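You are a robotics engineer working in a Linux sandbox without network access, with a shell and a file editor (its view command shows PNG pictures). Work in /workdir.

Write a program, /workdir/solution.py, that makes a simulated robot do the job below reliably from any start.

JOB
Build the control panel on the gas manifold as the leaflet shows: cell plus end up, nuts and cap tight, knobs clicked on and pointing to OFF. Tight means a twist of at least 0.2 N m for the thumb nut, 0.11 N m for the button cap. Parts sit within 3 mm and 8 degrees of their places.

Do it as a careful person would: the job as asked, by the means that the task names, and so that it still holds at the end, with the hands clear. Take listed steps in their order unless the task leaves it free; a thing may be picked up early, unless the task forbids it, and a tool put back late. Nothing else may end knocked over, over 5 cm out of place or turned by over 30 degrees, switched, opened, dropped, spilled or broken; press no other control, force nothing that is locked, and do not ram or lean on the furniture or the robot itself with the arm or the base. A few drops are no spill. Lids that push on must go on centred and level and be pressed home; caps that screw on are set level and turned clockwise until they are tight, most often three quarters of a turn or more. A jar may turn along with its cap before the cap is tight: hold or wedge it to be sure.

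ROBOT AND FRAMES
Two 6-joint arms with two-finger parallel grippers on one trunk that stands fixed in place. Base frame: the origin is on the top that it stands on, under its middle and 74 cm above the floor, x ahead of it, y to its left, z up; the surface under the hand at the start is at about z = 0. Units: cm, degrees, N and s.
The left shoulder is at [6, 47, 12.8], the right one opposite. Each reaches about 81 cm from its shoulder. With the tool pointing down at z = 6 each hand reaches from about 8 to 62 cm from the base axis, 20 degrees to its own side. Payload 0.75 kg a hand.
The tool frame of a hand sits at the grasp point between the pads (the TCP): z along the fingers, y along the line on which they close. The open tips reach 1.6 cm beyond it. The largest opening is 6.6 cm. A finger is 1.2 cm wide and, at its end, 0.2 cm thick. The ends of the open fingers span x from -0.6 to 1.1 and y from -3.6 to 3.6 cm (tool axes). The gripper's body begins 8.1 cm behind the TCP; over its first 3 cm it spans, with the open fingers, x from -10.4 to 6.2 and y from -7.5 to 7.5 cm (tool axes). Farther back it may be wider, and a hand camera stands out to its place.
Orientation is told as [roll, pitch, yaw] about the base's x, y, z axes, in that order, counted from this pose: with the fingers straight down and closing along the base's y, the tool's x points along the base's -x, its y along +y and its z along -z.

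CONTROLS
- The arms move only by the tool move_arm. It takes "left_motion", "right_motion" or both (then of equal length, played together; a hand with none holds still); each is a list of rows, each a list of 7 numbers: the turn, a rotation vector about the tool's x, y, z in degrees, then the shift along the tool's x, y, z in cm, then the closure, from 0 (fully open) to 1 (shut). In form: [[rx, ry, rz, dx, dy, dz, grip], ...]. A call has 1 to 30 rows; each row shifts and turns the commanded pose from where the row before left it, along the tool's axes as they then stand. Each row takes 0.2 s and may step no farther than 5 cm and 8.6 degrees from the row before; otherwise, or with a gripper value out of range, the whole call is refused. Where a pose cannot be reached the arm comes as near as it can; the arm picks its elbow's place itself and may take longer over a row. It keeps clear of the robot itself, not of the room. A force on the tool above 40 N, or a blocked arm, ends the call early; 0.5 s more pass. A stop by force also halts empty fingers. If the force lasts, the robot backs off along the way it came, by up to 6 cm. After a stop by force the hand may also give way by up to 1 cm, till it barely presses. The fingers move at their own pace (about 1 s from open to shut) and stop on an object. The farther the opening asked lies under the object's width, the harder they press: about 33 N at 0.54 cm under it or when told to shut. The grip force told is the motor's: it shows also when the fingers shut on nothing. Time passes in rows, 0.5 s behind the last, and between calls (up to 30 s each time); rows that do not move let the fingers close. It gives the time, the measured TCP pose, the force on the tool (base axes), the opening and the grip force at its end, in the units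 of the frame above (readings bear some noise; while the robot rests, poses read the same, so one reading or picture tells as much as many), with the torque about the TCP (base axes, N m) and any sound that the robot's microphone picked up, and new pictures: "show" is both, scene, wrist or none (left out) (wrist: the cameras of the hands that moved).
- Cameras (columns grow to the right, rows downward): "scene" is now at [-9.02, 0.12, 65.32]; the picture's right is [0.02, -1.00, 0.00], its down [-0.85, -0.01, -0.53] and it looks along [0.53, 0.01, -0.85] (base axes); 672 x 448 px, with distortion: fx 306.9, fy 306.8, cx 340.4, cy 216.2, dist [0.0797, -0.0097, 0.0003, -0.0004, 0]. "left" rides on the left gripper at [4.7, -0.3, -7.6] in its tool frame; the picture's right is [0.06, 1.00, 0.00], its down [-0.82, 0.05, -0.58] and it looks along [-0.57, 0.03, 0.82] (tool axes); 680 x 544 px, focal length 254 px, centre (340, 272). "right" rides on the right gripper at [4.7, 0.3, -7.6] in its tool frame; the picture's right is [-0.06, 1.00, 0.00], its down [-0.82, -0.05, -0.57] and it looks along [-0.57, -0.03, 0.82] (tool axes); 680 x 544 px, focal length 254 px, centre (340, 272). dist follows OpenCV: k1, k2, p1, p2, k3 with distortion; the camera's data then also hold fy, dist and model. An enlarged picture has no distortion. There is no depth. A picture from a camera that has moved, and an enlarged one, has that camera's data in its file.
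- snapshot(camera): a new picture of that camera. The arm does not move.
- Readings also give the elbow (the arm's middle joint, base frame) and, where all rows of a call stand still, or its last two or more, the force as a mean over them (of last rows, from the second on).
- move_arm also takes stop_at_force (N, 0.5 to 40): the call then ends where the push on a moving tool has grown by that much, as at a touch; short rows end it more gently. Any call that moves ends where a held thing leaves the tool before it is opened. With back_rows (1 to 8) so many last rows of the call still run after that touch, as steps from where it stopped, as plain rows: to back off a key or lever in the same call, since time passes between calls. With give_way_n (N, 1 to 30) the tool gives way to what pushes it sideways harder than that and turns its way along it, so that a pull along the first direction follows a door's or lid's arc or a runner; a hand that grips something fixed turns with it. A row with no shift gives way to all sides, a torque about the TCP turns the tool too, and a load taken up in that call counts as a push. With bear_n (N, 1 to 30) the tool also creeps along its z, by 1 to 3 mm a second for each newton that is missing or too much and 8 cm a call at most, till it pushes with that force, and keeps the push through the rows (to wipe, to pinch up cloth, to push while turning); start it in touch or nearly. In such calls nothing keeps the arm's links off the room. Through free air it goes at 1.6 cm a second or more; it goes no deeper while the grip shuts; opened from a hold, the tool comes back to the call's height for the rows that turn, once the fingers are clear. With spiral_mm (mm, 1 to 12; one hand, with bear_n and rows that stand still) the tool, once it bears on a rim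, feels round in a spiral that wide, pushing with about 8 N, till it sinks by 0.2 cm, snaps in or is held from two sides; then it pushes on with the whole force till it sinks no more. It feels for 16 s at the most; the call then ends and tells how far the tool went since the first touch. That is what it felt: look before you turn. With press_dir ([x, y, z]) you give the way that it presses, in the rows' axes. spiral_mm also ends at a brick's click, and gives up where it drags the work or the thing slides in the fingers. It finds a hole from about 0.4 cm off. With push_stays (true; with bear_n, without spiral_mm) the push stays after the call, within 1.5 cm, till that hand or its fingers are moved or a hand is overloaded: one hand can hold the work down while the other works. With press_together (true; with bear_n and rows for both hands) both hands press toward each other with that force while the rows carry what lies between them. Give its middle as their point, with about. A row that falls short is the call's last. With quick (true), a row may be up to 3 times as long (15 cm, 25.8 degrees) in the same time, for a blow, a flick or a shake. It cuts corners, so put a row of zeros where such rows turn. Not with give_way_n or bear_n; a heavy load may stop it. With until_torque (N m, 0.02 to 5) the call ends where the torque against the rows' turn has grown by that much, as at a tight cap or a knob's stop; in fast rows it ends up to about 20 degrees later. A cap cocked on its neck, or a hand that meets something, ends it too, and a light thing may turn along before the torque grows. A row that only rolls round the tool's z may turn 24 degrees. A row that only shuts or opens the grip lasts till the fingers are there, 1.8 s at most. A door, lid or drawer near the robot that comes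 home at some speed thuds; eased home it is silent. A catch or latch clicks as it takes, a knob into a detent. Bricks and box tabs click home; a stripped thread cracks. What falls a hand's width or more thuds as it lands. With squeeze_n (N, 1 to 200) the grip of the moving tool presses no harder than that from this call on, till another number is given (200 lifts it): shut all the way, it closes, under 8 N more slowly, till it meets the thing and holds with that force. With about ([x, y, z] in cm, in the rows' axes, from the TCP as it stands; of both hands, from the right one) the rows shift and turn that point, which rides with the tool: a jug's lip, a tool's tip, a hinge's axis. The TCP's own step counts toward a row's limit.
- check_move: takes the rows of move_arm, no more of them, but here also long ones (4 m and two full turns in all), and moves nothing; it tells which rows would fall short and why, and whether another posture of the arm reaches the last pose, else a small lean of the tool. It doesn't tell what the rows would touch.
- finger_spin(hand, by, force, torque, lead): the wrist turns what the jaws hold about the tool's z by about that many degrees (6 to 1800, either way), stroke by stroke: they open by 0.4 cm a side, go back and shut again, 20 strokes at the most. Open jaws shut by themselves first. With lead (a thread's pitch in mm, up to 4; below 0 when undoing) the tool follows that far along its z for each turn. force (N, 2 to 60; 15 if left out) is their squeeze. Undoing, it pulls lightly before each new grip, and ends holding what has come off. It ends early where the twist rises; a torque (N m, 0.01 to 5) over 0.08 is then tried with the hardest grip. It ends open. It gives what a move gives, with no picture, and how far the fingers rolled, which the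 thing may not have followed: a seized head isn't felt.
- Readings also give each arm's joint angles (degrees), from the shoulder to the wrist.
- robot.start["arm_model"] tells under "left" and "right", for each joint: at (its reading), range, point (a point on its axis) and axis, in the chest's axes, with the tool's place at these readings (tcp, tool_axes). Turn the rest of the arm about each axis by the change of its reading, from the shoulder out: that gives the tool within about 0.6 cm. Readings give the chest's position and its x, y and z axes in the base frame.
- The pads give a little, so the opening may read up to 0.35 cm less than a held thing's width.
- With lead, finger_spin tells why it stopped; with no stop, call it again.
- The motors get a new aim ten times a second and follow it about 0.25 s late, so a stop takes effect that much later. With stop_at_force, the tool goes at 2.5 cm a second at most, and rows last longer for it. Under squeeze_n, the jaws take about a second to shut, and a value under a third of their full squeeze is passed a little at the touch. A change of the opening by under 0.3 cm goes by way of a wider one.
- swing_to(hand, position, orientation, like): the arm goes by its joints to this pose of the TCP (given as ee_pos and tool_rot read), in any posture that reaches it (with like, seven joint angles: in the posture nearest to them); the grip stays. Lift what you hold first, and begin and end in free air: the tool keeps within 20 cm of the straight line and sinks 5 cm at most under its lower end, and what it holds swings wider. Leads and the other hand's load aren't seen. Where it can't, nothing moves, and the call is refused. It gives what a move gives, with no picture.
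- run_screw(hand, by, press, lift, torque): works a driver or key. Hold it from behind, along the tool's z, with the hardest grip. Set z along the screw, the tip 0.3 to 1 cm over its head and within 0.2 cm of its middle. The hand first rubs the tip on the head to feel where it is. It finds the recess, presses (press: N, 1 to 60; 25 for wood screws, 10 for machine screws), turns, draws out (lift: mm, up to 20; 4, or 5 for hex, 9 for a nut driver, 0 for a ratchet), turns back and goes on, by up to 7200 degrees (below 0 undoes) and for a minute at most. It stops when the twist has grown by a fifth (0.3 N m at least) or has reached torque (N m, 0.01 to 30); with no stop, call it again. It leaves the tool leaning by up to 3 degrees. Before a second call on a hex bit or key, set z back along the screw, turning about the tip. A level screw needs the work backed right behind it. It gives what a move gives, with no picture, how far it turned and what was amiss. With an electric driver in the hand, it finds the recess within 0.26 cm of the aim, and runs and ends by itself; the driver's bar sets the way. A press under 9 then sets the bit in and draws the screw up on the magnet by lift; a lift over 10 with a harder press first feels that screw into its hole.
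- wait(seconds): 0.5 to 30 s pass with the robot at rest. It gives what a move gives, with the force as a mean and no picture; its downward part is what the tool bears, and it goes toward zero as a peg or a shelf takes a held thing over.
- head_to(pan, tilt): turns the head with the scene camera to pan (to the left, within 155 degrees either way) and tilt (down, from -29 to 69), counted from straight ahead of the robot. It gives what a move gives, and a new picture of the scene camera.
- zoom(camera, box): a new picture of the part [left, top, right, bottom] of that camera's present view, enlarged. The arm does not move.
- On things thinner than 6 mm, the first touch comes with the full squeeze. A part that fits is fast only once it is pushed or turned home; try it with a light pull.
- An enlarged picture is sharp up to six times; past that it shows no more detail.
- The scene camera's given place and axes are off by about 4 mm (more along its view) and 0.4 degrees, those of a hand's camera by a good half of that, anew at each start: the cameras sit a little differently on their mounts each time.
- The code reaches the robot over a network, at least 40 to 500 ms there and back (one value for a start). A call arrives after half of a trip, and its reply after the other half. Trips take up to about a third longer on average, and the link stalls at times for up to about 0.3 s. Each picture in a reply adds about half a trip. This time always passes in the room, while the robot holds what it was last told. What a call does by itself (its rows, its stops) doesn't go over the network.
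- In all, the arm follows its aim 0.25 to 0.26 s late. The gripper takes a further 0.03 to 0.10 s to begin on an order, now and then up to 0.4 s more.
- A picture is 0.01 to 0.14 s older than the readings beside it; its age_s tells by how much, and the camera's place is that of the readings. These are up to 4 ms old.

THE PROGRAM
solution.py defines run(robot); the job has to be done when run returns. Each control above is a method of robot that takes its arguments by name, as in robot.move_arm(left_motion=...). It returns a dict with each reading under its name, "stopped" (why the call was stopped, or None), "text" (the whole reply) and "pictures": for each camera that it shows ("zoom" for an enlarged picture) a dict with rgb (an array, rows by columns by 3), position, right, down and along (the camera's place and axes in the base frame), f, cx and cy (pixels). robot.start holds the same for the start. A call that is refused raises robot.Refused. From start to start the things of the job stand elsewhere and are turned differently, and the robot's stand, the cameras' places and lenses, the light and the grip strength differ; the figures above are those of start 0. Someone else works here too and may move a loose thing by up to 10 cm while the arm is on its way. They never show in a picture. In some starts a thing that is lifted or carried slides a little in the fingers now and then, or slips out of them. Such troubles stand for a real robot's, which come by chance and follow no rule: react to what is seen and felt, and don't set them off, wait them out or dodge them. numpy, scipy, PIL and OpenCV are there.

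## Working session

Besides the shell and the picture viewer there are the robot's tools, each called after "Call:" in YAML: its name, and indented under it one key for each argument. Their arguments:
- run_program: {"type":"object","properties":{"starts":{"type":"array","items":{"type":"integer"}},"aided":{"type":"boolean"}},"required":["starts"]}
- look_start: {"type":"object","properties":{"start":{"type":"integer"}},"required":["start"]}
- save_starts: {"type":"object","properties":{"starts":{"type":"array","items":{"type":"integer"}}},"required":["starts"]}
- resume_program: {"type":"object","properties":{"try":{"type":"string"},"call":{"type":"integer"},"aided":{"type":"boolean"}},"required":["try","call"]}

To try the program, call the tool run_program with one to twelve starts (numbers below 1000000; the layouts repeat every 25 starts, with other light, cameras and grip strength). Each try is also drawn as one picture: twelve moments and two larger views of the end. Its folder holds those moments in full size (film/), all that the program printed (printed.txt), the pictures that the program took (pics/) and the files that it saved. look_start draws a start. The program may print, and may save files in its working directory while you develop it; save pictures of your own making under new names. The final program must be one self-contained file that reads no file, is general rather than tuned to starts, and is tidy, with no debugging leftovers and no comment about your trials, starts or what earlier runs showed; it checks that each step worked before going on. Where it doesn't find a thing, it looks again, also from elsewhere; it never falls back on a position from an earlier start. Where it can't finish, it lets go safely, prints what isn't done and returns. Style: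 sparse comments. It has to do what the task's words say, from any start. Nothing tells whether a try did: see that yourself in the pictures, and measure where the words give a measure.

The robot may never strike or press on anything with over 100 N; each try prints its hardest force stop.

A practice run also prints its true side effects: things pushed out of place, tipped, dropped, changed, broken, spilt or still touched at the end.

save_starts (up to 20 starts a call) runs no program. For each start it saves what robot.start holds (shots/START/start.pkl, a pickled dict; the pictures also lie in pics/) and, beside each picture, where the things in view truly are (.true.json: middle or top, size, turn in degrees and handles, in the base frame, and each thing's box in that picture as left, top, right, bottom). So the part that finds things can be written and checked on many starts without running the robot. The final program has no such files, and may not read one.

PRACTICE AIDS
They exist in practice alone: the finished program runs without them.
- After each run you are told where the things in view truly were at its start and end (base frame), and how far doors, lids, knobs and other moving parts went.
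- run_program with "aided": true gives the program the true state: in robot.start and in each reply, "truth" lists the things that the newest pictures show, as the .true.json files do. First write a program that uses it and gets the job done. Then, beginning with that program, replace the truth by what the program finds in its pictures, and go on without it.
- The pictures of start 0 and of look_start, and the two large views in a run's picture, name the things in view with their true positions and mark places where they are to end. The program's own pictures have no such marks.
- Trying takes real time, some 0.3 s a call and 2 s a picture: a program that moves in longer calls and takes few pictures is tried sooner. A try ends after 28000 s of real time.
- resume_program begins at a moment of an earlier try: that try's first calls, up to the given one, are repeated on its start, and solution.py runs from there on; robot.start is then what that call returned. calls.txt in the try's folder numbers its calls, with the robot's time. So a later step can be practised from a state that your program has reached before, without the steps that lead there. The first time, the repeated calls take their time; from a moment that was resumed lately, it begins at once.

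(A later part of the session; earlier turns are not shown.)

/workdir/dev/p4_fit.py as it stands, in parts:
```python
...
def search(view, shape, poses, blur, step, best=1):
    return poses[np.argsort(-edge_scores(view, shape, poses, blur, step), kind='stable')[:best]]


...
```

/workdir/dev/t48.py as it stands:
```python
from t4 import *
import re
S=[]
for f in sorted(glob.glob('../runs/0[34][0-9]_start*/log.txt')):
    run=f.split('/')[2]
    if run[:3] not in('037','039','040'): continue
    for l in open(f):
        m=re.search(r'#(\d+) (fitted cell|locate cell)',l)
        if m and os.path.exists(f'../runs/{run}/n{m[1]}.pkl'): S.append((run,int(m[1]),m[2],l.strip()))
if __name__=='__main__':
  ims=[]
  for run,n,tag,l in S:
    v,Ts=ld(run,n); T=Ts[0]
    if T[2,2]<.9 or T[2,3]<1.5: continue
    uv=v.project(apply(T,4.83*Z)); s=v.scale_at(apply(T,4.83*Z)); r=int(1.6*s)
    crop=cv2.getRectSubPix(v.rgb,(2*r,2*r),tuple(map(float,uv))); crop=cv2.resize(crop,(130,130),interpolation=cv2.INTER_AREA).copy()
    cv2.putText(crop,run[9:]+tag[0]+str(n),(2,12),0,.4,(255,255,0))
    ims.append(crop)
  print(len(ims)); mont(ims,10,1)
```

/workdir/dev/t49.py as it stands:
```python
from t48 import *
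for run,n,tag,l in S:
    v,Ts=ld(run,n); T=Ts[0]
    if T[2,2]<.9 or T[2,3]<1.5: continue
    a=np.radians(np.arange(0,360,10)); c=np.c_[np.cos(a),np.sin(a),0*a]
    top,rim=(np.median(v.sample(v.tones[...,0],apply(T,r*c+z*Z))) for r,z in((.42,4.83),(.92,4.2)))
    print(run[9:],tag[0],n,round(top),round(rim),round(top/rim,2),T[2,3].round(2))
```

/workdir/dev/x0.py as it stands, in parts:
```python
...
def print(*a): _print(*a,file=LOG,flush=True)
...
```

```bash
cd /workdir/dev && cat p6_arm.py; cat p8_plan.py
```

```text
# ---------------------------------------------------------------- an arm

OPEN = 6.6
WRIST, ALL_JOINTS = [3, 4, 5], [0, 1, 2, 3, 4, 5]


FINGER_LEVELS = ((1.6, -0.23, 0.75, 0.0, 0.22), (-2.9, -1.88, 1.7, 0.44, 2.1), (-5.2, -3.1, 2.6, 0.6, 2.7),
                 (-6.6, -3.3, 2.7, 0.7, 2.8))
PALM = Shape(box(-3.2, 2.6, -7.5, 7.5, -12.2, -8.4), box(-3.5, 3, -3, 3, -17, -12), box(-11, -3, -2.6, 2.6, -15.5, -9.8),
             box(2.5, 6.4, -1.7, 1.7, -11, -6.9), box(-4.5, 4.5, -4.5, 4.5, -24, -14))


@functools.cache
def fingers(width, margin=0.0):
    """Both fingers in the tool's frame, from their height, x span and y span at some levels."""
    return Shape(*[Hull([(x, s * (width / 2 + y), z + margin) for z, x0, x1, y0, y1 in levels
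                         for x in (x0 - margin, x1 + margin) for y in (y0 - margin, y1 + margin)])
                   for s in (1, -1) for levels in zip(FINGER_LEVELS, FINGER_LEVELS[1:])])


def finger_outlines(width):
    ends = (((0.65, -0.013, 1.59), (-0.13, -0.013, 1.59)), ((-0.3, 0.007, 1.39), (-1.3, 0.284, -1.41)),
            ((0.783, 0.267, 1.44), (1.078, 0.885, -0.01)))
    return Shape(*[Wire(*(np.array(pair) + width / 2 * Y) * (1, s, 1)) for pair in ends for s in (1, -1)])


def friction_band(q):
    """How far each joint's aim must lie from its angle to move it back, and forth, against weight and friction."""
    reach = UPPER_ARM * np.sin(np.radians(q[1])) + FOREARM * np.sin(np.radians(q[1] + q[2]))
    return np.array([[-0.14, -0.13 - 0.05 * reach, -0.78, -0.14, -0.24, -0.16],
                     [0.17, 0.68 - 0.02 * reach, -0.02, 0.15, 0.22, 0.17]])


class Trouble(Exception):
    """A step did not go as planned."""


class Arm:
    """Moves a hand in true poses, making up for the joints' offsets and friction."""

    def __init__(self, robot, side):
        self.robot, self.side = robot, side
        self.offsets = np.zeros(6)
        self.given_mount = inv(read_pose(robot.start, side)) @ camera_of(robot.start['pictures'][side])
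        self.mount = self.given_mount
        self.closure, self.load, self.grasp, self.heard = 0.0, None, None, []
        self.first = robot.start['pictures'][side]
        self.mat = mat_colour(self.first)
        self.take(robot.start)
        self.lose_aim()

    def take(self, reply):
        self.reply = reply
        self.q = inverse(self.side, read_pose(reply, self.side))
        self.width = reply[self.side + '_grip_width']
        self.force = np.array(reply[self.side + '_force'])
        self.twist = -read_pose(reply, self.side)[:3, 2] @ reply[self.side + '_torque']
        if reply.get('heard'):
            self.heard += re.findall('snap|click|pop', str(reply['heard']))
        return reply

    def lose_aim(self):
        self.aim, self.way, self.aim_known = self.q.copy(), np.zeros(6), False

    @property
    def tool(self):
        return forward(self.side, self.q + self.offsets)

    @property
    def clicked(self):
        return bool(self.heard) and not self.popped

    @property
    def popped(self):
        return self.heard[-1:] == ['pop']

    def holds(self, grasp):
        return abs(self.width + 0.12 - grasp.width) < 0.35

    def joints_for(self, T):
        return inverse(self.side, T) - self.offsets

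    def reaches(self, T, margin=0.0):
        q = self.joints_for(T)
        return bool((q > LOWER + margin).all() and (q < UPPER - margin).all())

    def rows_between(self, start, end):
        step = inv(forward(self.side, start)) @ forward(self.side, end)
        if norm(step[:3, 3]) < 4.7 and norm(turn_of(step)) < 8.3:
            return [[*map(float, turn_of(step)), *map(float, step[:3, 3]), self.closure]]
        return self.rows_between(start, (start + end) / 2) + self.rows_between((start + end) / 2, end)

    def play(self, rows, aim, **options):
        """Plays rows that lead to a joint aim. Returns why they ended early, or None."""
        for i in range(0, len(rows), 30):
            reply = self.take(self.robot.move_arm(**{self.side + '_motion': rows[i:i + 30]}, **options))
            short = [key for key in reply if 'out of reach' in key or 'short' in key]
            if reply['stopped'] or short:
                self.lose_aim()
                reason = reply['stopped'] or short[0]
                self.load = None if 'left the tool' in reason else self.load
                return reason
        self.aim = aim.copy()
        return None

    def send(self, aims, **options):
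        aims = list(np.clip(aims, LOWER - 2, UPPER + 2))
        rows = [row for start, end in zip([self.aim] + aims, aims) for row in self.rows_between(start, end)]
        return self.play(rows, aims[-1], **options)

    def roll(self, angle, pace, **options):
        """Turns the wrist alone, by about `pace` degrees a row."""
        n = int(abs(angle) / pace) + 1
        self.way[5] = np.sign(angle)
        return self.play([[0, 0, float(angle / n), 0, 0, 0, self.closure]] * n, self.aim + angle * np.eye(6)[5], **options)

    def set_aim(self):
        """Renews the knowledge of the commanded pose, which drifts; the hand must be in free air."""
        T = forward(self.side, self.q + friction_band(self.q).mean(0))
        angles = Rotation.from_matrix(T[:3, :3] @ DOWN).as_euler('xyz', degrees=True)
        with contextlib.suppress(self.robot.Refused):
            self.take(self.robot.swing_to(hand=self.side, position=T[:3, 3].tolist(), orientation=angles.tolist(),
                                          like=list(self.reply[self.side + '_joint angles'])))
            self.aim, self.way, self.aim_known = inverse(self.side, T), np.zeros(6), True

    def follow(self, path, **options):
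        """Leads the joints along a path of angles, each aim ahead of its joint by the friction band."""
        aims, turned, way = [], self.q.copy(), np.zeros(6)
        for q in path:
            moved = np.abs(q - turned) > 0.08
            way, turned = np.where(moved, np.sign(q - turned), way), np.where(moved, q, turned)
            aims.append(q + np.where(way == 0, self.aim - self.q, np.where(way < 0, *friction_band(q))))
        self.way = np.where(way == 0, self.way, way)
        return self.send(aims + aims[-1:], **options)

    def straight(self, A, B, spacing=0.25):
        """True joint angles along the line from A to B, where it is within reach."""
        start, end = inverse(self.side, A), inverse(self.side, B)
        n = int(max(norm(B[:3, 3] - A[:3, 3]), np.abs(end - start).max() / 5) / spacing) + 2
        s = np.linspace(0, 1, n)[:, None]
        blend = start + s * (end - start)
        poses = np.array([forward(self.side, q) for q in blend])
        poses[:, :3, 3] = A[:3, 3] + s * (B[:3, 3] - A[:3, 3])
        q = inverse(self.side, poses)
        return np.where(((q > LOWER) & (q < UPPER)).all(), q, blend)

    def path(self, goals, speed):
        """Joint angles, a row apart, for straight moves through the goals that ease in and out."""
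        rows = []
        for A, B in zip([self.tool, *goals], goals):
            points = self.straight(A, B, 0.6)
            poses = [forward(self.side, q) for q in points]
            steps = np.array([gap(b, a) for a, b in zip(poses, poses[1:])])
            effort = np.r_[0, np.cumsum(np.maximum(norm(steps[:, :3], axis=1) / speed, norm(steps[:, 3:], axis=1) / 38) + 1e-6)]
            if effort[-1] < 0.01 and B is not goals[-1]:
                continue
            n = int(effort[-1] / 0.2) + 2
            pace = np.minimum(np.minimum(np.arange(n) + 0.7, np.arange(n)[::-1] + 0.45), 1)
            marks = np.cumsum(pace) / pace.sum() * effort[-1]
            rows += list(np.array([np.interp(marks, effort, column) for column in points.T]).T - self.offsets)
        return rows

    def move(self, *goals, speed=18.0, **options):
        stopped = self.follow(self.path(goals, speed), **options)
        if stopped:
            raise Trouble(stopped)

    def raised(self, T, height):
        """T lifted, and drawn in toward the shoulder, or away from it, as far as that takes."""
        tips = (apply(T, 1.6 * Z) - shoulder(self.side)) * (1, 1, 0)
        T = shifted(T, height * Z + max(0, min(14.5 - norm(tips), 0.6 * height)) * unit(tips))
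        w = T[:3, 3] - HAND * T[:3, 2] - shoulder(self.side)
        spare = np.sqrt(max(60.0 ** 2 - w[2] ** 2, 0)) - norm(w[:2])
        return shifted(T, min(spare, 0) * unit(w * (1, 1, 0)))

    def looking_at(self, point, yaw, lean, distance):
        R = tool_axes(yaw, lean)
        return pose(point - distance * R @ turn(-13 * Y) @ Z - R @ self.mount[:3, 3], R)

    def miss(self, goal, point):
        """How far the given point of the tool, and its attitude, are from the goal."""
        return gap(goal @ pose(point), self.tool @ pose(point))

    def rates(self, point):
        """The nudge of a point of the tool for a degree at each joint."""
        J = jacobian(self.side, self.q + self.offsets)
        return np.r_[np.radians(J[:3] + np.cross(J[3:].T, self.tool[:3, :3] @ point).T), J[3:]]

    def creep(self, shift, steer, point):
        """A short straight step, along with a sideways and spinning correction by the wrist alone."""
        J = self.rates(point)
        change = np.linalg.solve(J, np.r_[shift, 0, 0, 0])
        if norm(steer[:2]) > 0.025 or abs(steer[5]) > 0.1:
            change[WRIST] += np.linalg.solve(J[np.ix_([0, 1, 5], WRIST)], steer[[0, 1, 5]])
        self.step(change)

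    def trim(self, goal, point=(0, 0, 0), side=0.08, height=0.2, tilt=1.2, spin=1.0):
        """Closes in on the goal, with as few of the big, sticky joints as will do, and at last with none."""
        limits = np.array([side, side, height, tilt, tilt, spin])
        for attempt in range(6):
            miss = self.miss(goal, point) / limits
            if attempt >= 3:
                miss[2:5] = 0
            if max(norm(miss[:2]), abs(miss[2]), norm(miss[3:5]), abs(miss[5])) < 1:
                return
            J = self.rates(point) / limits[:, None]
            for joints in (WRIST, [1] + WRIST, [0] + WRIST, [0, 1] + WRIST, [1, 2] + WRIST, ALL_JOINTS):
                step = np.zeros(6)
                step[joints] = np.linalg.lstsq(J[:, joints], miss, rcond=None)[0]
                left = miss - J @ step
                if max(abs(left[2]), norm(left[3:5])) < 0.75 or attempt >= 3:
                    break
            self.step(step)

    def step(self, change, **options):
        """A small change of the joints' angles; joints that are not asked to move keep their aim."""
        way = np.where(np.abs(change) > 0.04, np.sign(change), 0)
        back, forth = friction_band(self.q)
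        fresh = self.q + change + (back + forth) / 2 + 0.85 * way * (forth - back) / 2
        aim = np.where(way == 0, self.aim, np.where(way == self.way, self.aim + change, fresh))
        self.way = np.where(way == 0, self.way, way)
        stopped = self.send([(self.aim + aim) / 2, aim], **options)
        if stopped:
            raise Trouble(stopped)

    def relax(self):
        """Eases off till hardly any force is left, so that the hand stays put when it lets go."""
        for _ in range(10):
            excess = self.force - np.clip(self.force, (-3, -3, -np.inf), (3, 3, 2))
            if norm(excess) < 1.5:
                break
            self.way = np.zeros(6)
            self.send([self.aim + np.linalg.solve(self.rates(Z), np.r_[np.clip(excess / 40, -0.15, 0.15), 0, 0, 0])])

    def feel_for_hole(self, force, width):
        down = self.tool[:3, :3].T @ -Z
        if not self.send([self.aim] * 2, bear_n=force, spiral_mm=width, press_dir=down.tolist()):
            self.lose_aim()

    def set_width(self, width, squeeze=200):
        self.closure = float(np.clip(1 - width / OPEN, 0, 1))
        self.send([self.aim], squeeze_n=squeeze)

    def shoot(self, around=None, size=0.0):
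        """A picture from the hand, enlarged to about `size` cm around a point if one is given."""
        if around is None:
            picture = self.robot.snapshot(camera=self.side)['pictures'][self.side]
        else:
            picture = enlarge(self.robot, self.side, self.first, apply(inv(self.tool @ self.mount), around), size)
        view = View(picture)
        view.mat = self.mat
        view.q, view.width = inverse(self.side, view.camera @ inv(self.given_mount)), self.width
        self.place_view(view)
        return view

    def place_view(self, view):
        view.tool = forward(self.side, view.q + self.offsets)
        view.camera = view.tool @ self.mount
        view.cover = [(fingers(round(view.width, 1), 0.07), view.tool)]
        view.blind[:] = 0
        for body, _, _ in view.cover[0][0].members:
            outline = cv2.convexHull(view.project(apply(view.tool, body.corners)).astype(np.int32))
            cv2.fillConvexPoly(view.blind, outline, 1)


def enlarge(robot, camera, lens, point, height):
    """An enlarged picture about `height` cm high around a point given in the camera's frame."""
    size = np.array(lens['rgb'].shape[1::-1])
    half = size / 2 * np.clip(height / point[2] * lens['f'] / size[1], 1 / 6, 0.95)
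    centre = np.clip(point[:2] / point[2] * lens['f'] + (lens['cx'], lens['cy']), half, size - half)
    corners = [int(round(v)) for v in (*(centre - half), *(centre + half))]
    return robot.zoom(camera=camera, box=corners)['pictures']['zoom']


# ---------------------------------------------------------------- planning

STOPS = ((22, 0), (28, 22), (28, -22))


class Terrain:
    """The heights of all that stands on the table, widened by several margins."""

    CELL, CORNER, SIZE = 0.2, np.array([-20.0, -90.0]), np.array([560, 900])
    MARGINS = (0.2, 0.4, 0.8, 1.4)

    def __init__(self, items, base=None):
        self.height = np.zeros(self.SIZE, np.float32) if base is None else base.height.copy()
        for shape, T in items:
            P = apply(T, shape.cloud(0.2))
            np.maximum.at(self.height, self.cells(P), P[:, 2])
        sizes = [2 * round(m / self.CELL) + 1 for m in self.MARGINS]
        self.maps = [cv2.dilate(self.height, cv2.getStructuringElement(cv2.MORPH_ELLIPSE, (k, k))) for k in sizes]

    def cells(self, P):
        ij = np.clip(((P[..., :2] - self.CORNER) / self.CELL).astype(int), 0, self.SIZE - 1)
        return ij[..., 0], ij[..., 1]

    def room(self, poses, points, above):
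        """For each pose, the widest margin that keeps the points free, or zero."""
        found = []
        for chunk in np.array_split(poses, len(poses) // 500 + 1):
            P = apply_each(chunk, points)
            cells, z = self.cells(P), P[..., 2] - above
            found.append(np.max([m * (z >= H[cells]).all(1) for m, H in zip(self.MARGINS, self.maps)], 0))
        return np.concatenate(found)

    def hit(self, eye, ray):
        """Where a sight line comes close over something."""
        P = eye + np.outer(np.arange(8, 150, 0.3), ray)
        return P[np.argmax(P[:, 2] < self.maps[1][self.cells(P)] + 1)]

    def free_spot(self, near, radius):
        free = ndimage.distance_transform_edt(self.height < 0.1) * self.CELL
        P = (np.moveaxis(np.indices(self.SIZE), 0, -1) + 0.5) * self.CELL + self.CORNER
        cost = norm(P - near, axis=-1) - 5 * np.minimum(free, radius) + 100 * (P[..., 0] < 8)
        return P.reshape(-1, 2)[cost.argmin()]


@functools.cache
def finger_points(width):
    z, x0, x1, y0, y1 = np.array(FINGER_LEVELS)[::-1].T
    points = []
    for level in (1.6, 1.2, 0.7, 0.1, -0.6, -1.3, -2.1, -2.9, -4, -5.2, -6.6):
        xs = np.linspace(np.interp(level, z, x0), np.interp(level, z, x1), 3 if level > 0 else 5)
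        points += [(x, s * (width / 2 + np.interp(level, z, y)), level) for x in xs for y in (y0, y1) for s in (1, -1)]
    return np.array(points)


class Grasp:
    """The tool's pose in a part's frame, the width there, the opening on the way in and the room that the hand needs."""

    def __init__(self, T, width, makeshift=0, tight=False):
        self.T, self.width, self.makeshift = T, width, makeshift + tight
        self.opening = min(OPEN, width + (0.8 if tight else 1.3))
        self.span, self.leeway = self.opening - 0.5 * tight, 0.3 if tight else 0.5


def grasps_for(thing, makeshifts, tight=False):
    """The grasps on a part; those for a tight spot are more finely spaced and open less."""
    level = heading(thing.T[2]) if abs(thing.T[2, 2]) < 0.95 else 0
    offset = 0 if thing.kind in (NUT, CAP) else 0.15
    yaws, leans = np.arange(0, 360, 5 if tight else 15), np.arange(0, 360, 3.75 if tight else 7.5)
    found = []
    for grip in thing.kind.grips:
        if grip.makeshift and not makeshifts:
            continue
        lines = turn(np.outer(level + yaws, Z)) @ Y if grip.axis is None else (grip.axis, -grip.axis)
        for y in lines:
            for z in turn(np.outer(leans, y)) @ (X if grip.axis is Z else -Z):
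                x = np.cross(y, z)
                across = FINGER_LEVELS[0][2 if x[2] < 0 else 1] if grip.by_corner else offset
                T = pose(grip.centre - (1.6 - grip.depth) * z - across * x, np.c_[x, y, z])
                found.append(Grasp(T, grip.width, grip.makeshift, tight))
    return found


def strain(side, tools):
    """How awkward each pose is for the arm, both as it is and lifted; infinite where it is out of reach."""
    total = 0
    for lift in (0, 4):
        q = inverse(side, shifted(tools, lift * Z))
        margin = np.minimum(q - LOWER, UPPER - q) - (2, 2, 3, 4, 4, 12)
        total = total + np.where(margin.min(-1) > 0, 0, np.inf) + 0.6 * (np.clip(1 - margin / 18, 0, 1) ** 2).sum(-1)
        total += np.clip((36 - q[:, 2]) / 14, 0, 1)
    palm, tips = (norm(apply_each(tools, points)[..., :2] - shoulder(side)[:2], axis=-1).min(1)
                  for points in (PALM.cloud(4.0), finger_points(4.5)[:12]))
    total += np.interp(palm, (9.5, 10.5, 12), (9, 1, 0)) + np.interp(tips, (11, 12.4, 13), (20, 2, 0))
    return total + 0.1 * (q[..., 5] / 100) ** 2


def grasp_costs(terrain, T, grasps, lean_cost):
    """The cost of each grasp on a part at T, for the left and the right hand."""
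    tools = T @ np.array([g.T for g in grasps])
    lean = np.degrees(np.arccos(np.clip(-tools[:, 2, 2], -1, 1)))
    costs = np.full((2, len(grasps)), np.inf)
    able = np.flatnonzero((lean < 58) & (np.abs(tools[:, 2, 1]) < 0.6))
    if len(able):
        costs[:, able] = [strain(side, tools[able]) for side in ('left', 'right')]
    costs += lean_cost * (lean / 30) ** 2 + 20 * tools[:, 2, 1] ** 2
    spans, leeways = np.array([(g.span, g.leeway) for g in grasps]).T
    for span in set(spans):
        able = np.flatnonzero(np.isfinite(costs).any(0) & (spans == span))
        if len(able):
            room = terrain.room(tools[able], finger_points(span), 0.15)
            palm = terrain.room(tools[able], PALM.cloud(2.0), 0.5)
            free = (room > 0) & (palm > leeways[able])
            costs[:, able] += np.where(free, 0.8 / room.clip(0.1) + 1.5 / palm.clip(0.1) - 1.6, np.inf)
    return costs


def table_poses(terrain, thing, places):
    """Poses for the part in free spots near the places: upright, as it lies, and on its side if it is upside down."""
    kind, rests = thing.kind, [np.eye(4)]
    if not thing.upright:
        rests.append(kind.laid(thing.T[:3, :3]))
    if thing.T[2, 2] < -0.3:
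        rests += [kind.rests[-1] @ flat_pose(0, 0, 0, spin) for spin in range(0, 360, 90)]
    spots = [terrain.free_spot(near, kind.radius + 5) for near in places]
    return [flat_pose(*spot, 0, yaw) @ rest for spot in spots for rest in rests for yaw in range(0, 360, 30)]


class Leg:
    """A leg of a part's way: which hand takes it how, and its stop on the table, or None if it goes to a goal."""

    def __init__(self, hand, grasp, stop):
        self.hand, self.grasp, self.stop = hand, grasp, stop


def aversion(tools, vain_picks):
    """A cost, for either hand, on the tool poses that are like those tried in vain."""
    costs = np.zeros((2, len(tools)))
    for hand, T in vain_picks:
        angles = np.degrees(Rotation.from_matrix(tools[:, :3, :3] @ T[:3, :3].T).magnitude())
        costs[hand] += (norm(tools[:, :3, 3] - T[:3, 3], axis=1) < 3) * np.interp(angles, (0, 10, 35, 40), (3.5, 2.2, 2.2, 0.7))
    return costs


def pick_costs(terrain, thing, grasps):
    lying = shifted(thing.T, max(0, -thing.floor) * Z)
    makeshift = np.array([grasp.makeshift for grasp in grasps])
    if thing.kind is VALVE and makeshift.any():
        terrain = Terrain([(Shape(NOZZLE), shifted(lying, -0.15 * Z))], terrain)
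    return grasp_costs(terrain, lying, grasps, 0.5) + 2 * makeshift


def plan(terrain, thing, goals, lean_cost, vain_picks, direct=True, makeshifts=False):
    """The first leg of the best way to one of the goals, by way of the table if need be; None if there is none."""
    makeshifts = makeshifts or len(vain_picks) > 2
    grasps = grasps_for(thing, makeshifts)
    if makeshifts and (pick_costs(terrain, thing, grasps) < 8).sum() < 10:
        tight = grasps_for(thing, True, tight=True)
        grasps += [tight[i] for i in np.argsort(pick_costs(terrain, thing, tight).min(0))[:60]]
    makeshift = np.array([grasp.makeshift for grasp in grasps])
    start = pick_costs(terrain, thing, grasps) + aversion(thing.T @ np.array([grasp.T for grasp in grasps]), vain_picks)
    options, detour = [], 5.0
    if np.isfinite(start).any():
        end = np.min([grasp_costs(terrain, T, grasps, lean_cost) for T in goals], 0) + np.where(makeshift, np.inf, 0)
        options = [(start + end, None)] * direct
        if (not direct or (start + end).min() > detour) and thing.kind is not FASCIA:
            stops = table_poses(terrain, thing, STOPS)
            costs = np.array([grasp_costs(terrain, T, grasps, 0.5) for T in stops])
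            to_go = (costs + end).min((1, 2))
            for _ in range(2):
                onward = (costs + 2 * makeshift + (detour + to_go)[:, None, None]).min(0)
                to_go = np.minimum(to_go, (costs + onward).min((1, 2)))
            options += [(start + cost + detour + rest, T) for cost, rest, T in zip(costs, to_go, stops)]
    costs, stop = min(options, key=lambda option: option[0].min(), default=(start, None))
    if not np.isfinite(costs.min()):
        return None if makeshifts else plan(terrain, thing, goals, lean_cost, vain_picks, direct, True)
    hand, index = np.unravel_index(costs.argmin(), costs.shape)
    return Leg(hand, grasps[index], stop)
```

```bash
cd /workdir/dev && python3 t49.py | paste - - - ; for s in 508 517; do grep -v "  step " ../runs/040_start$s/log.txt | grep -n -A40 "PLAN button cap" | cut -c1-190 | tail -60; done
```

```text
127 f 158 109 42 2.61 2.42	130 f 184 105 41 2.59 2.53	131 f 157 79 28 2.81 2.36
132 f 191 101 39 2.62 2.42	133 f 177 103 40 2.56 2.44	133 f 179 97 41 2.37 2.45
134 f 162 85 30 2.86 2.38	135 f 187 100 36 2.81 2.44	137 f 155 101 38 2.64 2.42
139 f 180 125 50 2.49 2.4	140 f 179 115 44 2.61 2.43	216 f 178 115 46 2.49 2.41
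241 f 170 88 31 2.8 2.4	400 f 170 137 55 2.49 2.45	401 f 174 95 37 2.58 2.46
404 f 164 98 38 2.56 2.38	406 f 157 92 33 2.77 2.38	410 f 176 86 30 2.85 2.4
414 f 164 90 32 2.82 2.46	416 f 173 95 37 2.6 2.44	420 f 165 95 37 2.53 2.38
421 f 175 108 43 2.51 2.41	422 f 165 111 44 2.54 2.45	423 f 173 88 32 2.79 2.52
424 f 151 108 40 2.7 2.41	424 f 153 103 42 2.47 2.43	424 f 155 241 84 2.87 2.22
500 l 34 13 52 0.24 2.07	500 l 35 27 80 0.34 2.07	500 l 36 18 44 0.42 2.07
501 f 55 91 35 2.63 2.42	502 l 39 4 44 0.08 1.86	502 l 40 13 31 0.43 1.86
502 l 41 11 29 0.39 1.86	505 f 44 85 32 2.67 2.41	508 l 31 7 41 0.16 1.9
508 l 32 17 38 0.44 1.9	508 l 33 15 27 0.56 1.9	509 f 35 93 36 2.56 2.46
511 l 26 5 44 0.11 1.88	511 l 27 18 41 0.45 1.88	511 l 28 28 42 0.67 1.88
513 f 36 111 43 2.56 2.48	517 l 32 3 40 0.07 2.05	517 l 33 38 79 0.48 2.05
517 l 34 16 34 0.47 2.05	520 f 40 90 33 2.75 2.4	522 f 74 102 39 2.6 2.43
524 f 58 94 34 2.77 2.48		
92- 550.0 #041 scene
93-ck 293
94: 550.0     PLAN button cap right [ 40.58 -24.57   0.96] 1.0 -> None width 3.15 lean 0
95- 568.8 #042 look button cap 1.74 [-0.05 -0.1   0.   -0.    0.    0.  ]
96- 572.2 #043 look button cap 1.75 [-0.01 -0.01 -0.04 -0.    0.    0.09]
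97- 575.7     grip [-0.04  0.   -0.02] 3.07 27.8 [-1.6 -1.4  4.2]
98- 577.2 #044 hand 0.98 [-0.08 -0.    0.05  0.38 -0.65  0.02] 3.07
99- 589.5 #045 hand 1.0 [-0.   -0.    0.    0.05 -0.05  0.  ] 3.07
100- 589.5 #046 site 0.72 [-0.04 -0.03  0.13 -0.07  0.37 -0.03]
101- 593.9 #047 hand 0.99 [ 0.01  0.01 -0.01 -0.18  0.11 -0.02] 3.07
102- 593.9     hover [-0.05 -0.05 -0.03  0.07 -0.02  0.16] [0.7 1.2 1.9]
103- 606.7     lowered [ 0.36  0.22  0.39  0.43 -0.42 -0.08] [2.6 1.3 7.1] 11 3
104- 606.7 #048 hand 0.98 [-0.07  0.01 -0.06 -0.54 -1.74 -0.15] 3.03
105- 606.7     inserted button cap [0.29 0.22 0.45 0.35 1.4  0.06] []
106- 610.7     relaxed 0.45 [0.27 0.18 0.44 0.35 1.4  0.06] [0.  0.6 3.3]
107- 615.0     stroke 0 150 0.01 False [ 0.47 -0.19  1.68] 3.0
108- 628.0     stroke 1 149 0.03 False [-0.02 -0.06  1.59] 3.06
109- 640.7     stroke 2 149 0.03 False [0.03 0.04 1.52] 3.06
110- 651.9     stroke 3 149 -0.03 False [-0.03 -0.02  1.4 ] 3.08
111- 663.0     stroke 4 149 0.0 True [-0.01 -0.01  1.37] 3.12
112- 675.4     wrench 24 0.02 []
113- 678.7     stroke 5 149 0.0 True [ 0.07 -0.01  1.39] 3.08
114- 692.5     wrench 24 0.01 []
115- 695.8     stroke 6 149 0.04 True [0.08 0.01 1.38] 3.06
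116- 708.0     wrench 24 0.03 []
117- 712.1     stroke 7 149 0.1 True [ 0.05 -0.09  1.34] 3.03
118- 725.4     wrench 24 0.03 []
119- 728.7     stroke 8 149 0.02 True [-0.06 -0.03  1.34] 3.04
120- 741.0     wrench 24 0.05 []
121- 744.3     stroke 9 149 0.01 True [-0.05 -0.01  1.35] 3.07
122- 757.9     wrench 24 0.03 []
123- 761.2     stroke 10 149 -0.0 True [ 0.11 -0.01  1.6 ] 3.09
124- 774.5     wrench 24 0.03 []
125- 778.0     stroke 11 149 0.05 True [0.01 0.06 1.59] 3.0
126- 790.4     wrench 24 0.03 []
127- 790.4     TROUBLE the button cap has missed its thread 
128-       call 445 move_arm {} {'stopped': 'stopped in row 5 (right hand): the held thing left the tool; the commanded pose is now the measured one'}
129- 792.1     TROUBLE setting down stopped in row 5 (right hand): the held thing left the tool; the commanded pose is now the measured one
130- 816.1 #049 locate button cap 1.88 [ 39.5  -13.16   7.1 ] [-0.01  0.01  1.  ] 5.91
131- 816.1 #050 locate button cap 1.88 [ 39.5  -13.16   7.1 ] [-0.01  0.01  1.  ] 5.91
132- 816.1 #051 locate button cap 1.88 [ 39.5  -13.16   7.1 ] [-0.01  0.01  1.  ] 5.91
133-   LOOSE [('cap', 39, -13, 1.9), ('nut', 34, -14, 1.8), ('knob', 59, 36, 1.8), ('knob', 26, 32, 1.8), ('knob', 51, 35, 1.8), ('knob', 50, 17, 1.8), ('ring', 19, 12, 1.6), ('ring', 18, 4,
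134- 824.3 #052 scene
--
136: 824.3     PLAN button cap right [ 39.5  -13.16   7.1 ] 1.0 -> None width 3.15 lean 1
137- 841.9 #053 look button cap 1.89 [ 0.03 -0.02  0.05  0.   -0.   -0.18]
138- 845.5 #054 look button cap 1.94 [ 0.   -0.04 -0.09  0.   -0.   -0.74]
139- 849.2     grip [ 0.   -0.02 -0.05] 3.08 28.1 [0.2 0.4 5.3]
140- 850.3     lowered [-0.    0.01  0.24  0.5   0.37  0.  ] [-1.7 -0.6  8.5] 1 0
141- 850.3 #055 hand 0.99 [-0.07 -0.    0.06  0.36 -0.53 -0.01] 3.08
142- 850.3     inserted button cap [ 0.05  0.06  0.18  0.61 -0.26  0.  ] []
143- 852.5     relaxed 0.18 [ 0.05  0.06  0.19  0.69 -0.19  0.  ] [-2.2 -1.7  2.2]
144- 855.2     stroke 0 150 0.02 False [-0.04 -0.06  1.34] 3.07
145- 867.2     stroke 1 149 0.03 False [-0.05 -0.01  1.48] 3.13
146- 877.8     stroke 2 111 -0.17 True [-0.02 -0.06  1.57] 3.07
147- 889.7     wrench 24 0.34 []
148- 895.5 #056 site 1.0 [-0.08  0.04 -0.15  0.17  0.02 -0.03]
149- 895.5 #057 fitted button cap 0.92 [ 0.08 -0.    0.04  0.44  0.05 -0.  ]
150-END ['thumb nut', 'knob', 'knob', 'knob', 'knob', 'dial ring', 'dial ring', 'dial ring', 'valve', 'valve', 'valve', 'dial ring', 'valve']
151- 904.9 #058 end
105- 568.7 #044 look button cap 1.72 [   0.31   -0.23   -0.35   -0.      0.   -149.98]
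106-ck 318
107: 568.7     PLAN button cap right [19.97 -1.92  0.83] 1.0 -> None width 3.15 lean 0
108- 574.9 #045 look button cap 1.74 [-0.1   0.07  0.05  0.   -0.   -0.  ]
109- 578.6 #046 look button cap 1.74 [ 0.01 -0.03 -0.04  0.   -0.   -0.  ]
110- 583.8     grip [-0.05  0.12 -0.18] 3.08 21.7 [-0.8 -3.3  1.8]
111- 585.2 #047 hand 0.98 [-0.03  0.    0.05 -0.06 -0.74  0.01] 3.08
112- 591.1 #048 hand 0.99 [-0.   -0.    0.    0.05 -0.03  0.  ] 3.08
113- 591.1 #049 site 0.78 [-0.08 -0.03 -0.06  0.02  0.2  -0.04]
114- 595.1 #050 hand 0.98 [-0.   -0.   -0.    0.03 -0.02  0.  ] 3.08
115- 595.1     hover [-0.06  0.   -0.08 -0.13  0.01  0.13] [1.  0.3 1.1]
116- 606.5     lowered [ 0.16  0.12  0.68  0.41 -0.16 -0.13] [-0.7 -0.6  6.1] 11 4
117- 606.5 #051 hand 0.98 [-0.   -0.   -0.   -0.01 -0.18 -0.01] 3.08
118- 606.5     inserted button cap [ 0.16  0.12  0.68  0.45  0.01 -0.12] []
119- 610.0     relaxed 0.68 [ 0.16  0.12  0.67  0.45  0.01 -0.12] [-1.6 -1.2  2.4]
120- 614.5     stroke 0 149 0.0 False [ 0.44 -0.18  1.78] 3.04
121- 626.4     stroke 1 149 0.0 False [-0.01 -0.04  1.45] 3.11
122- 637.5     stroke 2 149 0.02 False [ 0.08 -0.09  1.33] 3.11
123- 649.4     stroke 3 149 -0.02 False [0.05 0.01 1.41] 3.15
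124- 660.3     stroke 4 150 -0.02 True [ 0.07 -0.02  1.64] 3.11
125- 672.5     wrench 24 0.07 []
126- 675.7     stroke 5 149 0.04 True [0.01 0.02 1.54] 3.11
127- 686.9     wrench 24 0.02 []
128- 690.1     stroke 6 149 0.01 True [ 0.08 -0.11  1.37] 3.11
129- 701.6     wrench 24 0.03 []
130- 704.8     stroke 7 150 0.04 True [0.05 0.01 1.23] 3.04
131- 718.3     wrench 24 0.04 []
132- 721.5     stroke 8 149 -0.0 True [ 0.02 -0.05  1.76] 3.04
133- 734.8     wrench 24 0.05 []
134- 738.0     stroke 9 149 0.02 True [-0.01 -0.    1.17] 3.08
135- 751.3     wrench 24 0.01 []
136- 755.3     stroke 10 150 0.03 True [ 0.06 -0.05  2.05] 3.11
137- 767.6     wrench 24 0.03 []
138- 770.8     stroke 11 150 0.03 True [ 0.07 -0.07  1.45] 3.04
139- 782.2     wrench 24 0.04 []
140- 782.2     TROUBLE the button cap has missed its thread 
141-       call 475 move_arm {} {'stopped': 'stopped in row 5 (right hand): the force on the tool passed its limit at 47 N (the readings are from after the stop); the commanded pose is now t
142- 783.7     TROUBLE setting down stopped in row 5 (right hand): the force on the tool passed its limit at 47 N (the readings are from after the stop); the commanded pose is now the measur
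143-       call 477 move_arm {} {'stopped': 'stopped in row 3 (right hand): the force on the tool passed its limit at 51 N (the readings are from after the stop); the commanded pose is now t
144-       call 478 move_arm {'stop_at_force': 10} {'stopped': "stopped in row 7 (right hand): the force on the tool changed by as much as was asked; the commanded pose now lies on the row's
145- 811.3 #052 locate button cap 1.9 [ 40.7  -13.41   6.96] [-0.    0.01  1.  ] 5.77
146- 811.3 #053 locate button cap 1.9 [ 40.7  -13.41   6.96] [-0.    0.01  1.  ] 5.77
147- 811.3 #054 locate button cap 1.9 [ 40.7  -13.41   6.96] [-0.    0.01  1.  ] 5.77
--
151: 819.5     PLAN button cap right [ 40.7  -13.41   6.96] 1.0 -> None width 3.15 lean 0
152- 841.1 #056 look button cap 1.9 [ 0.04 -0.01  0.01  0.   -0.   -0.9 ]
153- 844.5 #057 look button cap 1.91 [-0.03 -0.04 -0.02  0.   -0.   -0.74]
154- 853.8     grip [-0.08  0.04 -0.04] 3.04 21.4 [4.3 1.5 0.2]
155- 854.8     lowered [ 0.03 -0.03  0.12  0.54 -0.04 -0.1 ] [-3.5 -5.4  6.6] 1 0
156- 854.8 #058 hand 0.99 [ 0.   -0.01  0.05  0.26 -0.46  0.01] 3.04
157- 854.8     inserted button cap [ 0.04 -0.04  0.07  0.68 -0.56 -0.11] []
158- 857.4     relaxed 0.07 [ 0.05 -0.02  0.06  0.74 -0.48 -0.11] [-1.2 -3.   3. ]
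159- 860.4     stroke 0 149 0.01 False [-0.02 -0.11  1.23] 3.01
160- 872.1     stroke 1 149 0.04 False [-0.02 -0.04  1.36] 3.11
161- 879.1     stroke 2 -126 -0.12 True [ 0.19 -0.13  1.59] 3.04
162- 904.0     wrench 75 0.3 []
163- 906.9 #059 site 0.62 [ 0.03  0.02 -0.06  0.18  0.2  -0.02]
164- 906.9 #060 fitted button cap 0.95 [-0.01 -0.   -0.04  0.48 -0.21 -0.  ]
165-END ['thumb nut', 'knob', 'knob', 'knob', 'valve', 'knob', 'valve', 'valve', 'dial ring', 'dial ring', 'dial ring', 'dial ring', 'valve']
166- 915.6 #061 end
```

```bash
cd /workdir/dev && cat > t50.py <<'EOF'
import glob,re,sys
for f in sorted(sum([glob.glob(f'../runs/{r}_start*/log.txt') for r in sys.argv[2:]],[])):
    L=[l for l in open(f) if '  step ' not in l]; on=False; out=''
    for l in L:
        if 'inserted' in l:
            on=sys.argv[1] in l
            if on: out+='\n   in '+re.search(r'\[.*?\]',l)[0][:18]+' '
        if not on: continue
        if 'relaxed' in l: out+='F'+l.split('[')[-1].strip()+' '
        if 'stroke' in l:
            w=l.split(); z=l.split('[')[1].split(']')[0].split()[2]; out+=f'({w[3]},{z})'
        if 'wrench' in l: w=l.split(); out+=f'w{w[3]} '
        if 'TROUBLE' in l: out+=' !! '+l[19:60].strip()
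    print(f.split('/')[2],out)
EOF
python3 t50.py cap 036 037 039 040 | cut -c1-330
```

```text
036_start114 
037_start127 
   in [-0.09 -0.05  0.13 F-0.9 -1.1  2.7] (149,1.11)(150,1.39)(-6,1.5)w0.42 
037_start130 
   in [ 0.01  0.15  0.62 F0.  -0.3  3.3] (149,1.71)(150,1.39)(149,1.12)(-35,1.48)w0.45 
037_start131 
   in [ 0.03 -0.01  0.22 F-1.9 -3.9  1.5] (149,1.23)(149,1.34)(-34,1.5)w0.44 
037_start132 
   in [-0.04 -0.06  0.18 F-0.8  0.   3.2] (149,1.2)(149,1.56)(12,1.29)w0.42 
037_start133 
   in [0.21 0.09 0.66 0. F-0.5 -1.   2.5] (149,1.76)(149,1.42)(150,1.41)(150,1.38)(150,1.41)w0.04 (150,1.35)w0.03 (150,1.36)w0.03 (150,1.3)w0.01  !! the button cap has missed its thread
   in [0.07 0.07 0.59 0. F0.  -0.1  2.2] (149,1.6)(149,1.3)(149,1.55)(-24,1.38)w0.41 
037_start134 
   in [ 0.   -0.03  0.17 F1.3 1.4 2.6] (149,1.21)(149,1.43)(0,1.55)w0.38 
037_start135 
   in [ 0.1   0.16  0.68 F2.  1.  3.1] (149,1.85)(149,1.5)(149,1.38)(150,1.52)(149,1.57)w0.05 (149,1.42)w0.03 (56,1.15)w0.37 
037_start137 
   in [ 0.09  0.    0.26 F2.1 1.7 3.3] (149,1.3)(149,1.51)(-21,1.62)w0.38 
037_start139 
   in [ 0.07 -0.04  0.65 F-0.9 -1.4  3.2] (150,1.88)(149,1.33)(149,1.14)(-34,1.41)w0.36 
037_start140 
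   in [ 0.01  0.    0.24 F-0.6 -2.1  2.5] (149,1.26)(149,1.12)(-4,1.42)w0.39 
037_start216 
   in [0.09 0.12 0.63 0. F0.  1.2 0.3] (150,1.65)(149,1.33)(150,1.14)(-36,1.42)w0.43 
037_start241 
   in [ 0.09 -0.13  0.6  F-0.4 -0.8  2.9] (149,1.71)(149,1.4)(149,1.22)(-34,1.46)w0.35 
039_start400 
   in [0.1  0.08 0.66 0. F0.4 1.  3.1] (149,1.66)(149,1.46)(149,1.27)(-29,1.36)w0.36 
039_start401 
   in [-0.01 -0.07  0.2  F0.  0.4 2.2] (149,1.26)(150,1.53)(-8,1.13)w0.42 
039_start404 
   in [-0.14  0.01  0.31 F-2.3 -2.6  1.6] (149,1.37)(149,1.18)(-1,1.33)w0.35 
039_start406 
   in [ 0.08  0.19  0.65 F-0.6 -0.4  2.9] (150,1.96)(149,1.48)(150,1.8)(150,1.34)(150,1.6)w0.02 (149,1.52)w0.03 (149,1.4)w0.02 (150,1.29)w0.03  !! the button cap has missed its thread !! setting down stopped in row 5 (right hand
   in [-0.01  0.05  0.17 F-2.1 -3.8  2.6] (149,1.18)(149,1.53)(102,1.19)w0.37 
039_start410 
   in [ 0.2   0.04  0.6  F-1.4 -2.1  1.9] (150,1.81)(149,1.25)(149,1.63)(149,1.22)(149,1.38)w0.09 (-11,1.55)w0.5 
039_start414 
   in [0.02 0.09 0.58 0. F-0.4 -1.7  3.4] (150,1.87)(149,1.28)(149,1.47)(-34,1.64)w0.56 
039_start416 
   in [-0.07 -0.05  0.26 F-2.6 -2.1  1.7] (150,1.36)(149,1.12)(22,1.56)w0.39 
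039_start420 
   in [-0.01 -0.08  0.56 F-1.2  0.   2.7] (150,1.75)(150,1.5)(150,1.43)(150,1.32)(150,1.24)w0.05 (150,1.83)w0.04 (149,1.34)w0.03 (150,1.36)w0.04  !! the button cap has missed its thread !! setting down stopped in row 5 (right hand
   in [ 0.01  0.03 -0.18 F-0.1 -0.9  2.2] (80,0.97)w0.41 
039_start421 
   in [-0.04 -0.03  0.22 F-0.3  0.8  3.4] (150,1.4)(149,1.51)(-23,1.66)w0.33 
039_start422 
   in [ 0.1   0.09  0.69 F-0.5  0.   2.1] (149,1.85)(149,1.23)(150,1.25)(-24,1.52)w0.33 
039_start423 
   in [ 0.05  0.12  0.66 F0.2 -1.5  2.7] (149,1.77)(149,1.12)(149,1.44)(-25,1.4)w0.37 
039_start424 
   in [-0.01 -0.01  0.24 F0.2 -2.   1.4] (149,1.34)(150,1.15)(3,1.52)w0.38 
040_start500 
   in [ 0.01 -0.01  0.24 F2.  2.6 1.9] (150,1.33)(150,1.48)(4,1.63)w0.33 
040_start501 
   in [0.06 0.01 0.26 0. F-2.6 -2.6  1.1] (149,1.3)(149,1.35)(-6,1.5)w0.36 
040_start502 
   in [-0.01 -0.04  0.74 F-0.2  0.3  2.9] (149,1.8)(149,1.23)(149,1.41)(-22,1.52)w0.34 
040_start505 
   in [-0.04 -0.04  0.26 F-1.1  0.2  2.5] (150,1.34)(149,1.2)(-1,1.54)w0.49 
040_start508 
   in [0.29 0.22 0.45 0. F0.  0.6 3.3] (150,1.68)(149,1.59)(149,1.52)(149,1.4)(149,1.37)w0.02 (149,1.39)w0.01 (149,1.38)w0.03 (149,1.34)w0.03 (149,1.34)w0.05 (149,1.35)w0.03 (149,1.6)w0.03 (149,1.59)w0.03  !! the button cap has missed its thread !! setting down stopped in row 5 (right hand
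   in [ 0.05  0.06  0.18 F-2.2 -1.7  2.2] (150,1.34)(149,1.48)(111,1.57)w0.34 
040_start509 
   in [ 0.08 -0.01  0.54 F-0.5  1.   3.4] (149,1.81)(149,1.31)(149,1.12)(-28,1.51)w0.45 
040_start511 
   in [ 0.1   0.13  0.55 F-0.3  0.3  3.3] (150,1.73)(150,1.45)(149,1.26)(-33,1.27)w0.33 
040_start513 
   in [ 0.23  0.22  0.58 F-0.5  0.7  2.6] (150,1.8)(150,1.43)(150,1.34)(150,1.29)(150,1.73)w0.03 (150,1.42)w0.03 (150,1.36)w0.03 (150,1.28)w0.08 (150,1.64)w0.03 (150,1.13)w0.08 (150,1.35)w0.04 (17,1.47)w0.43 
040_start517 
   in [ 0.16  0.12  0.68 F-1.6 -1.2  2.4] (149,1.78)(149,1.45)(149,1.33)(149,1.41)(150,1.64)w0.07 (149,1.54)w0.02 (149,1.37)w0.03 (150,1.23)w0.04 (149,1.76)w0.05 (149,1.17)w0.01 (150,2.05)w0.03 (150,1.45)w0.04  !! the button cap has missed its thread !! setting down stopped in row 5 (right hand
   in [ 0.04 -0.04  0.07 F-1.2 -3.   3. ] (149,1.23)(149,1.36)(-126,1.59)w0.3 
040_start520 
   in [ 0.18  0.17  0.66 F-0.2 -1.   2.6] (149,1.76)(149,1.51)(149,1.3)(149,1.25)(149,1.58)w0.06 (149,1.4)w0.05 (149,1.28)w0.05 (149,1.79)w0.02 (149,1.2)w0.05 (149,1.17)w0.02 (31,1.34)w0.44 
040_start522 
   in [ 0.09  0.02  0.53 F-1.1 -0.5  2.6] (149,1.56)(149,1.29)(149,1.28)(-32,1.52)w0.45 
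040_start524 
   in [-0.    0.    0.61 F-0.8  1.2  3.3] (149,1.77)(149,1.37)(150,1.11)(-32,1.35)w0.53 
```

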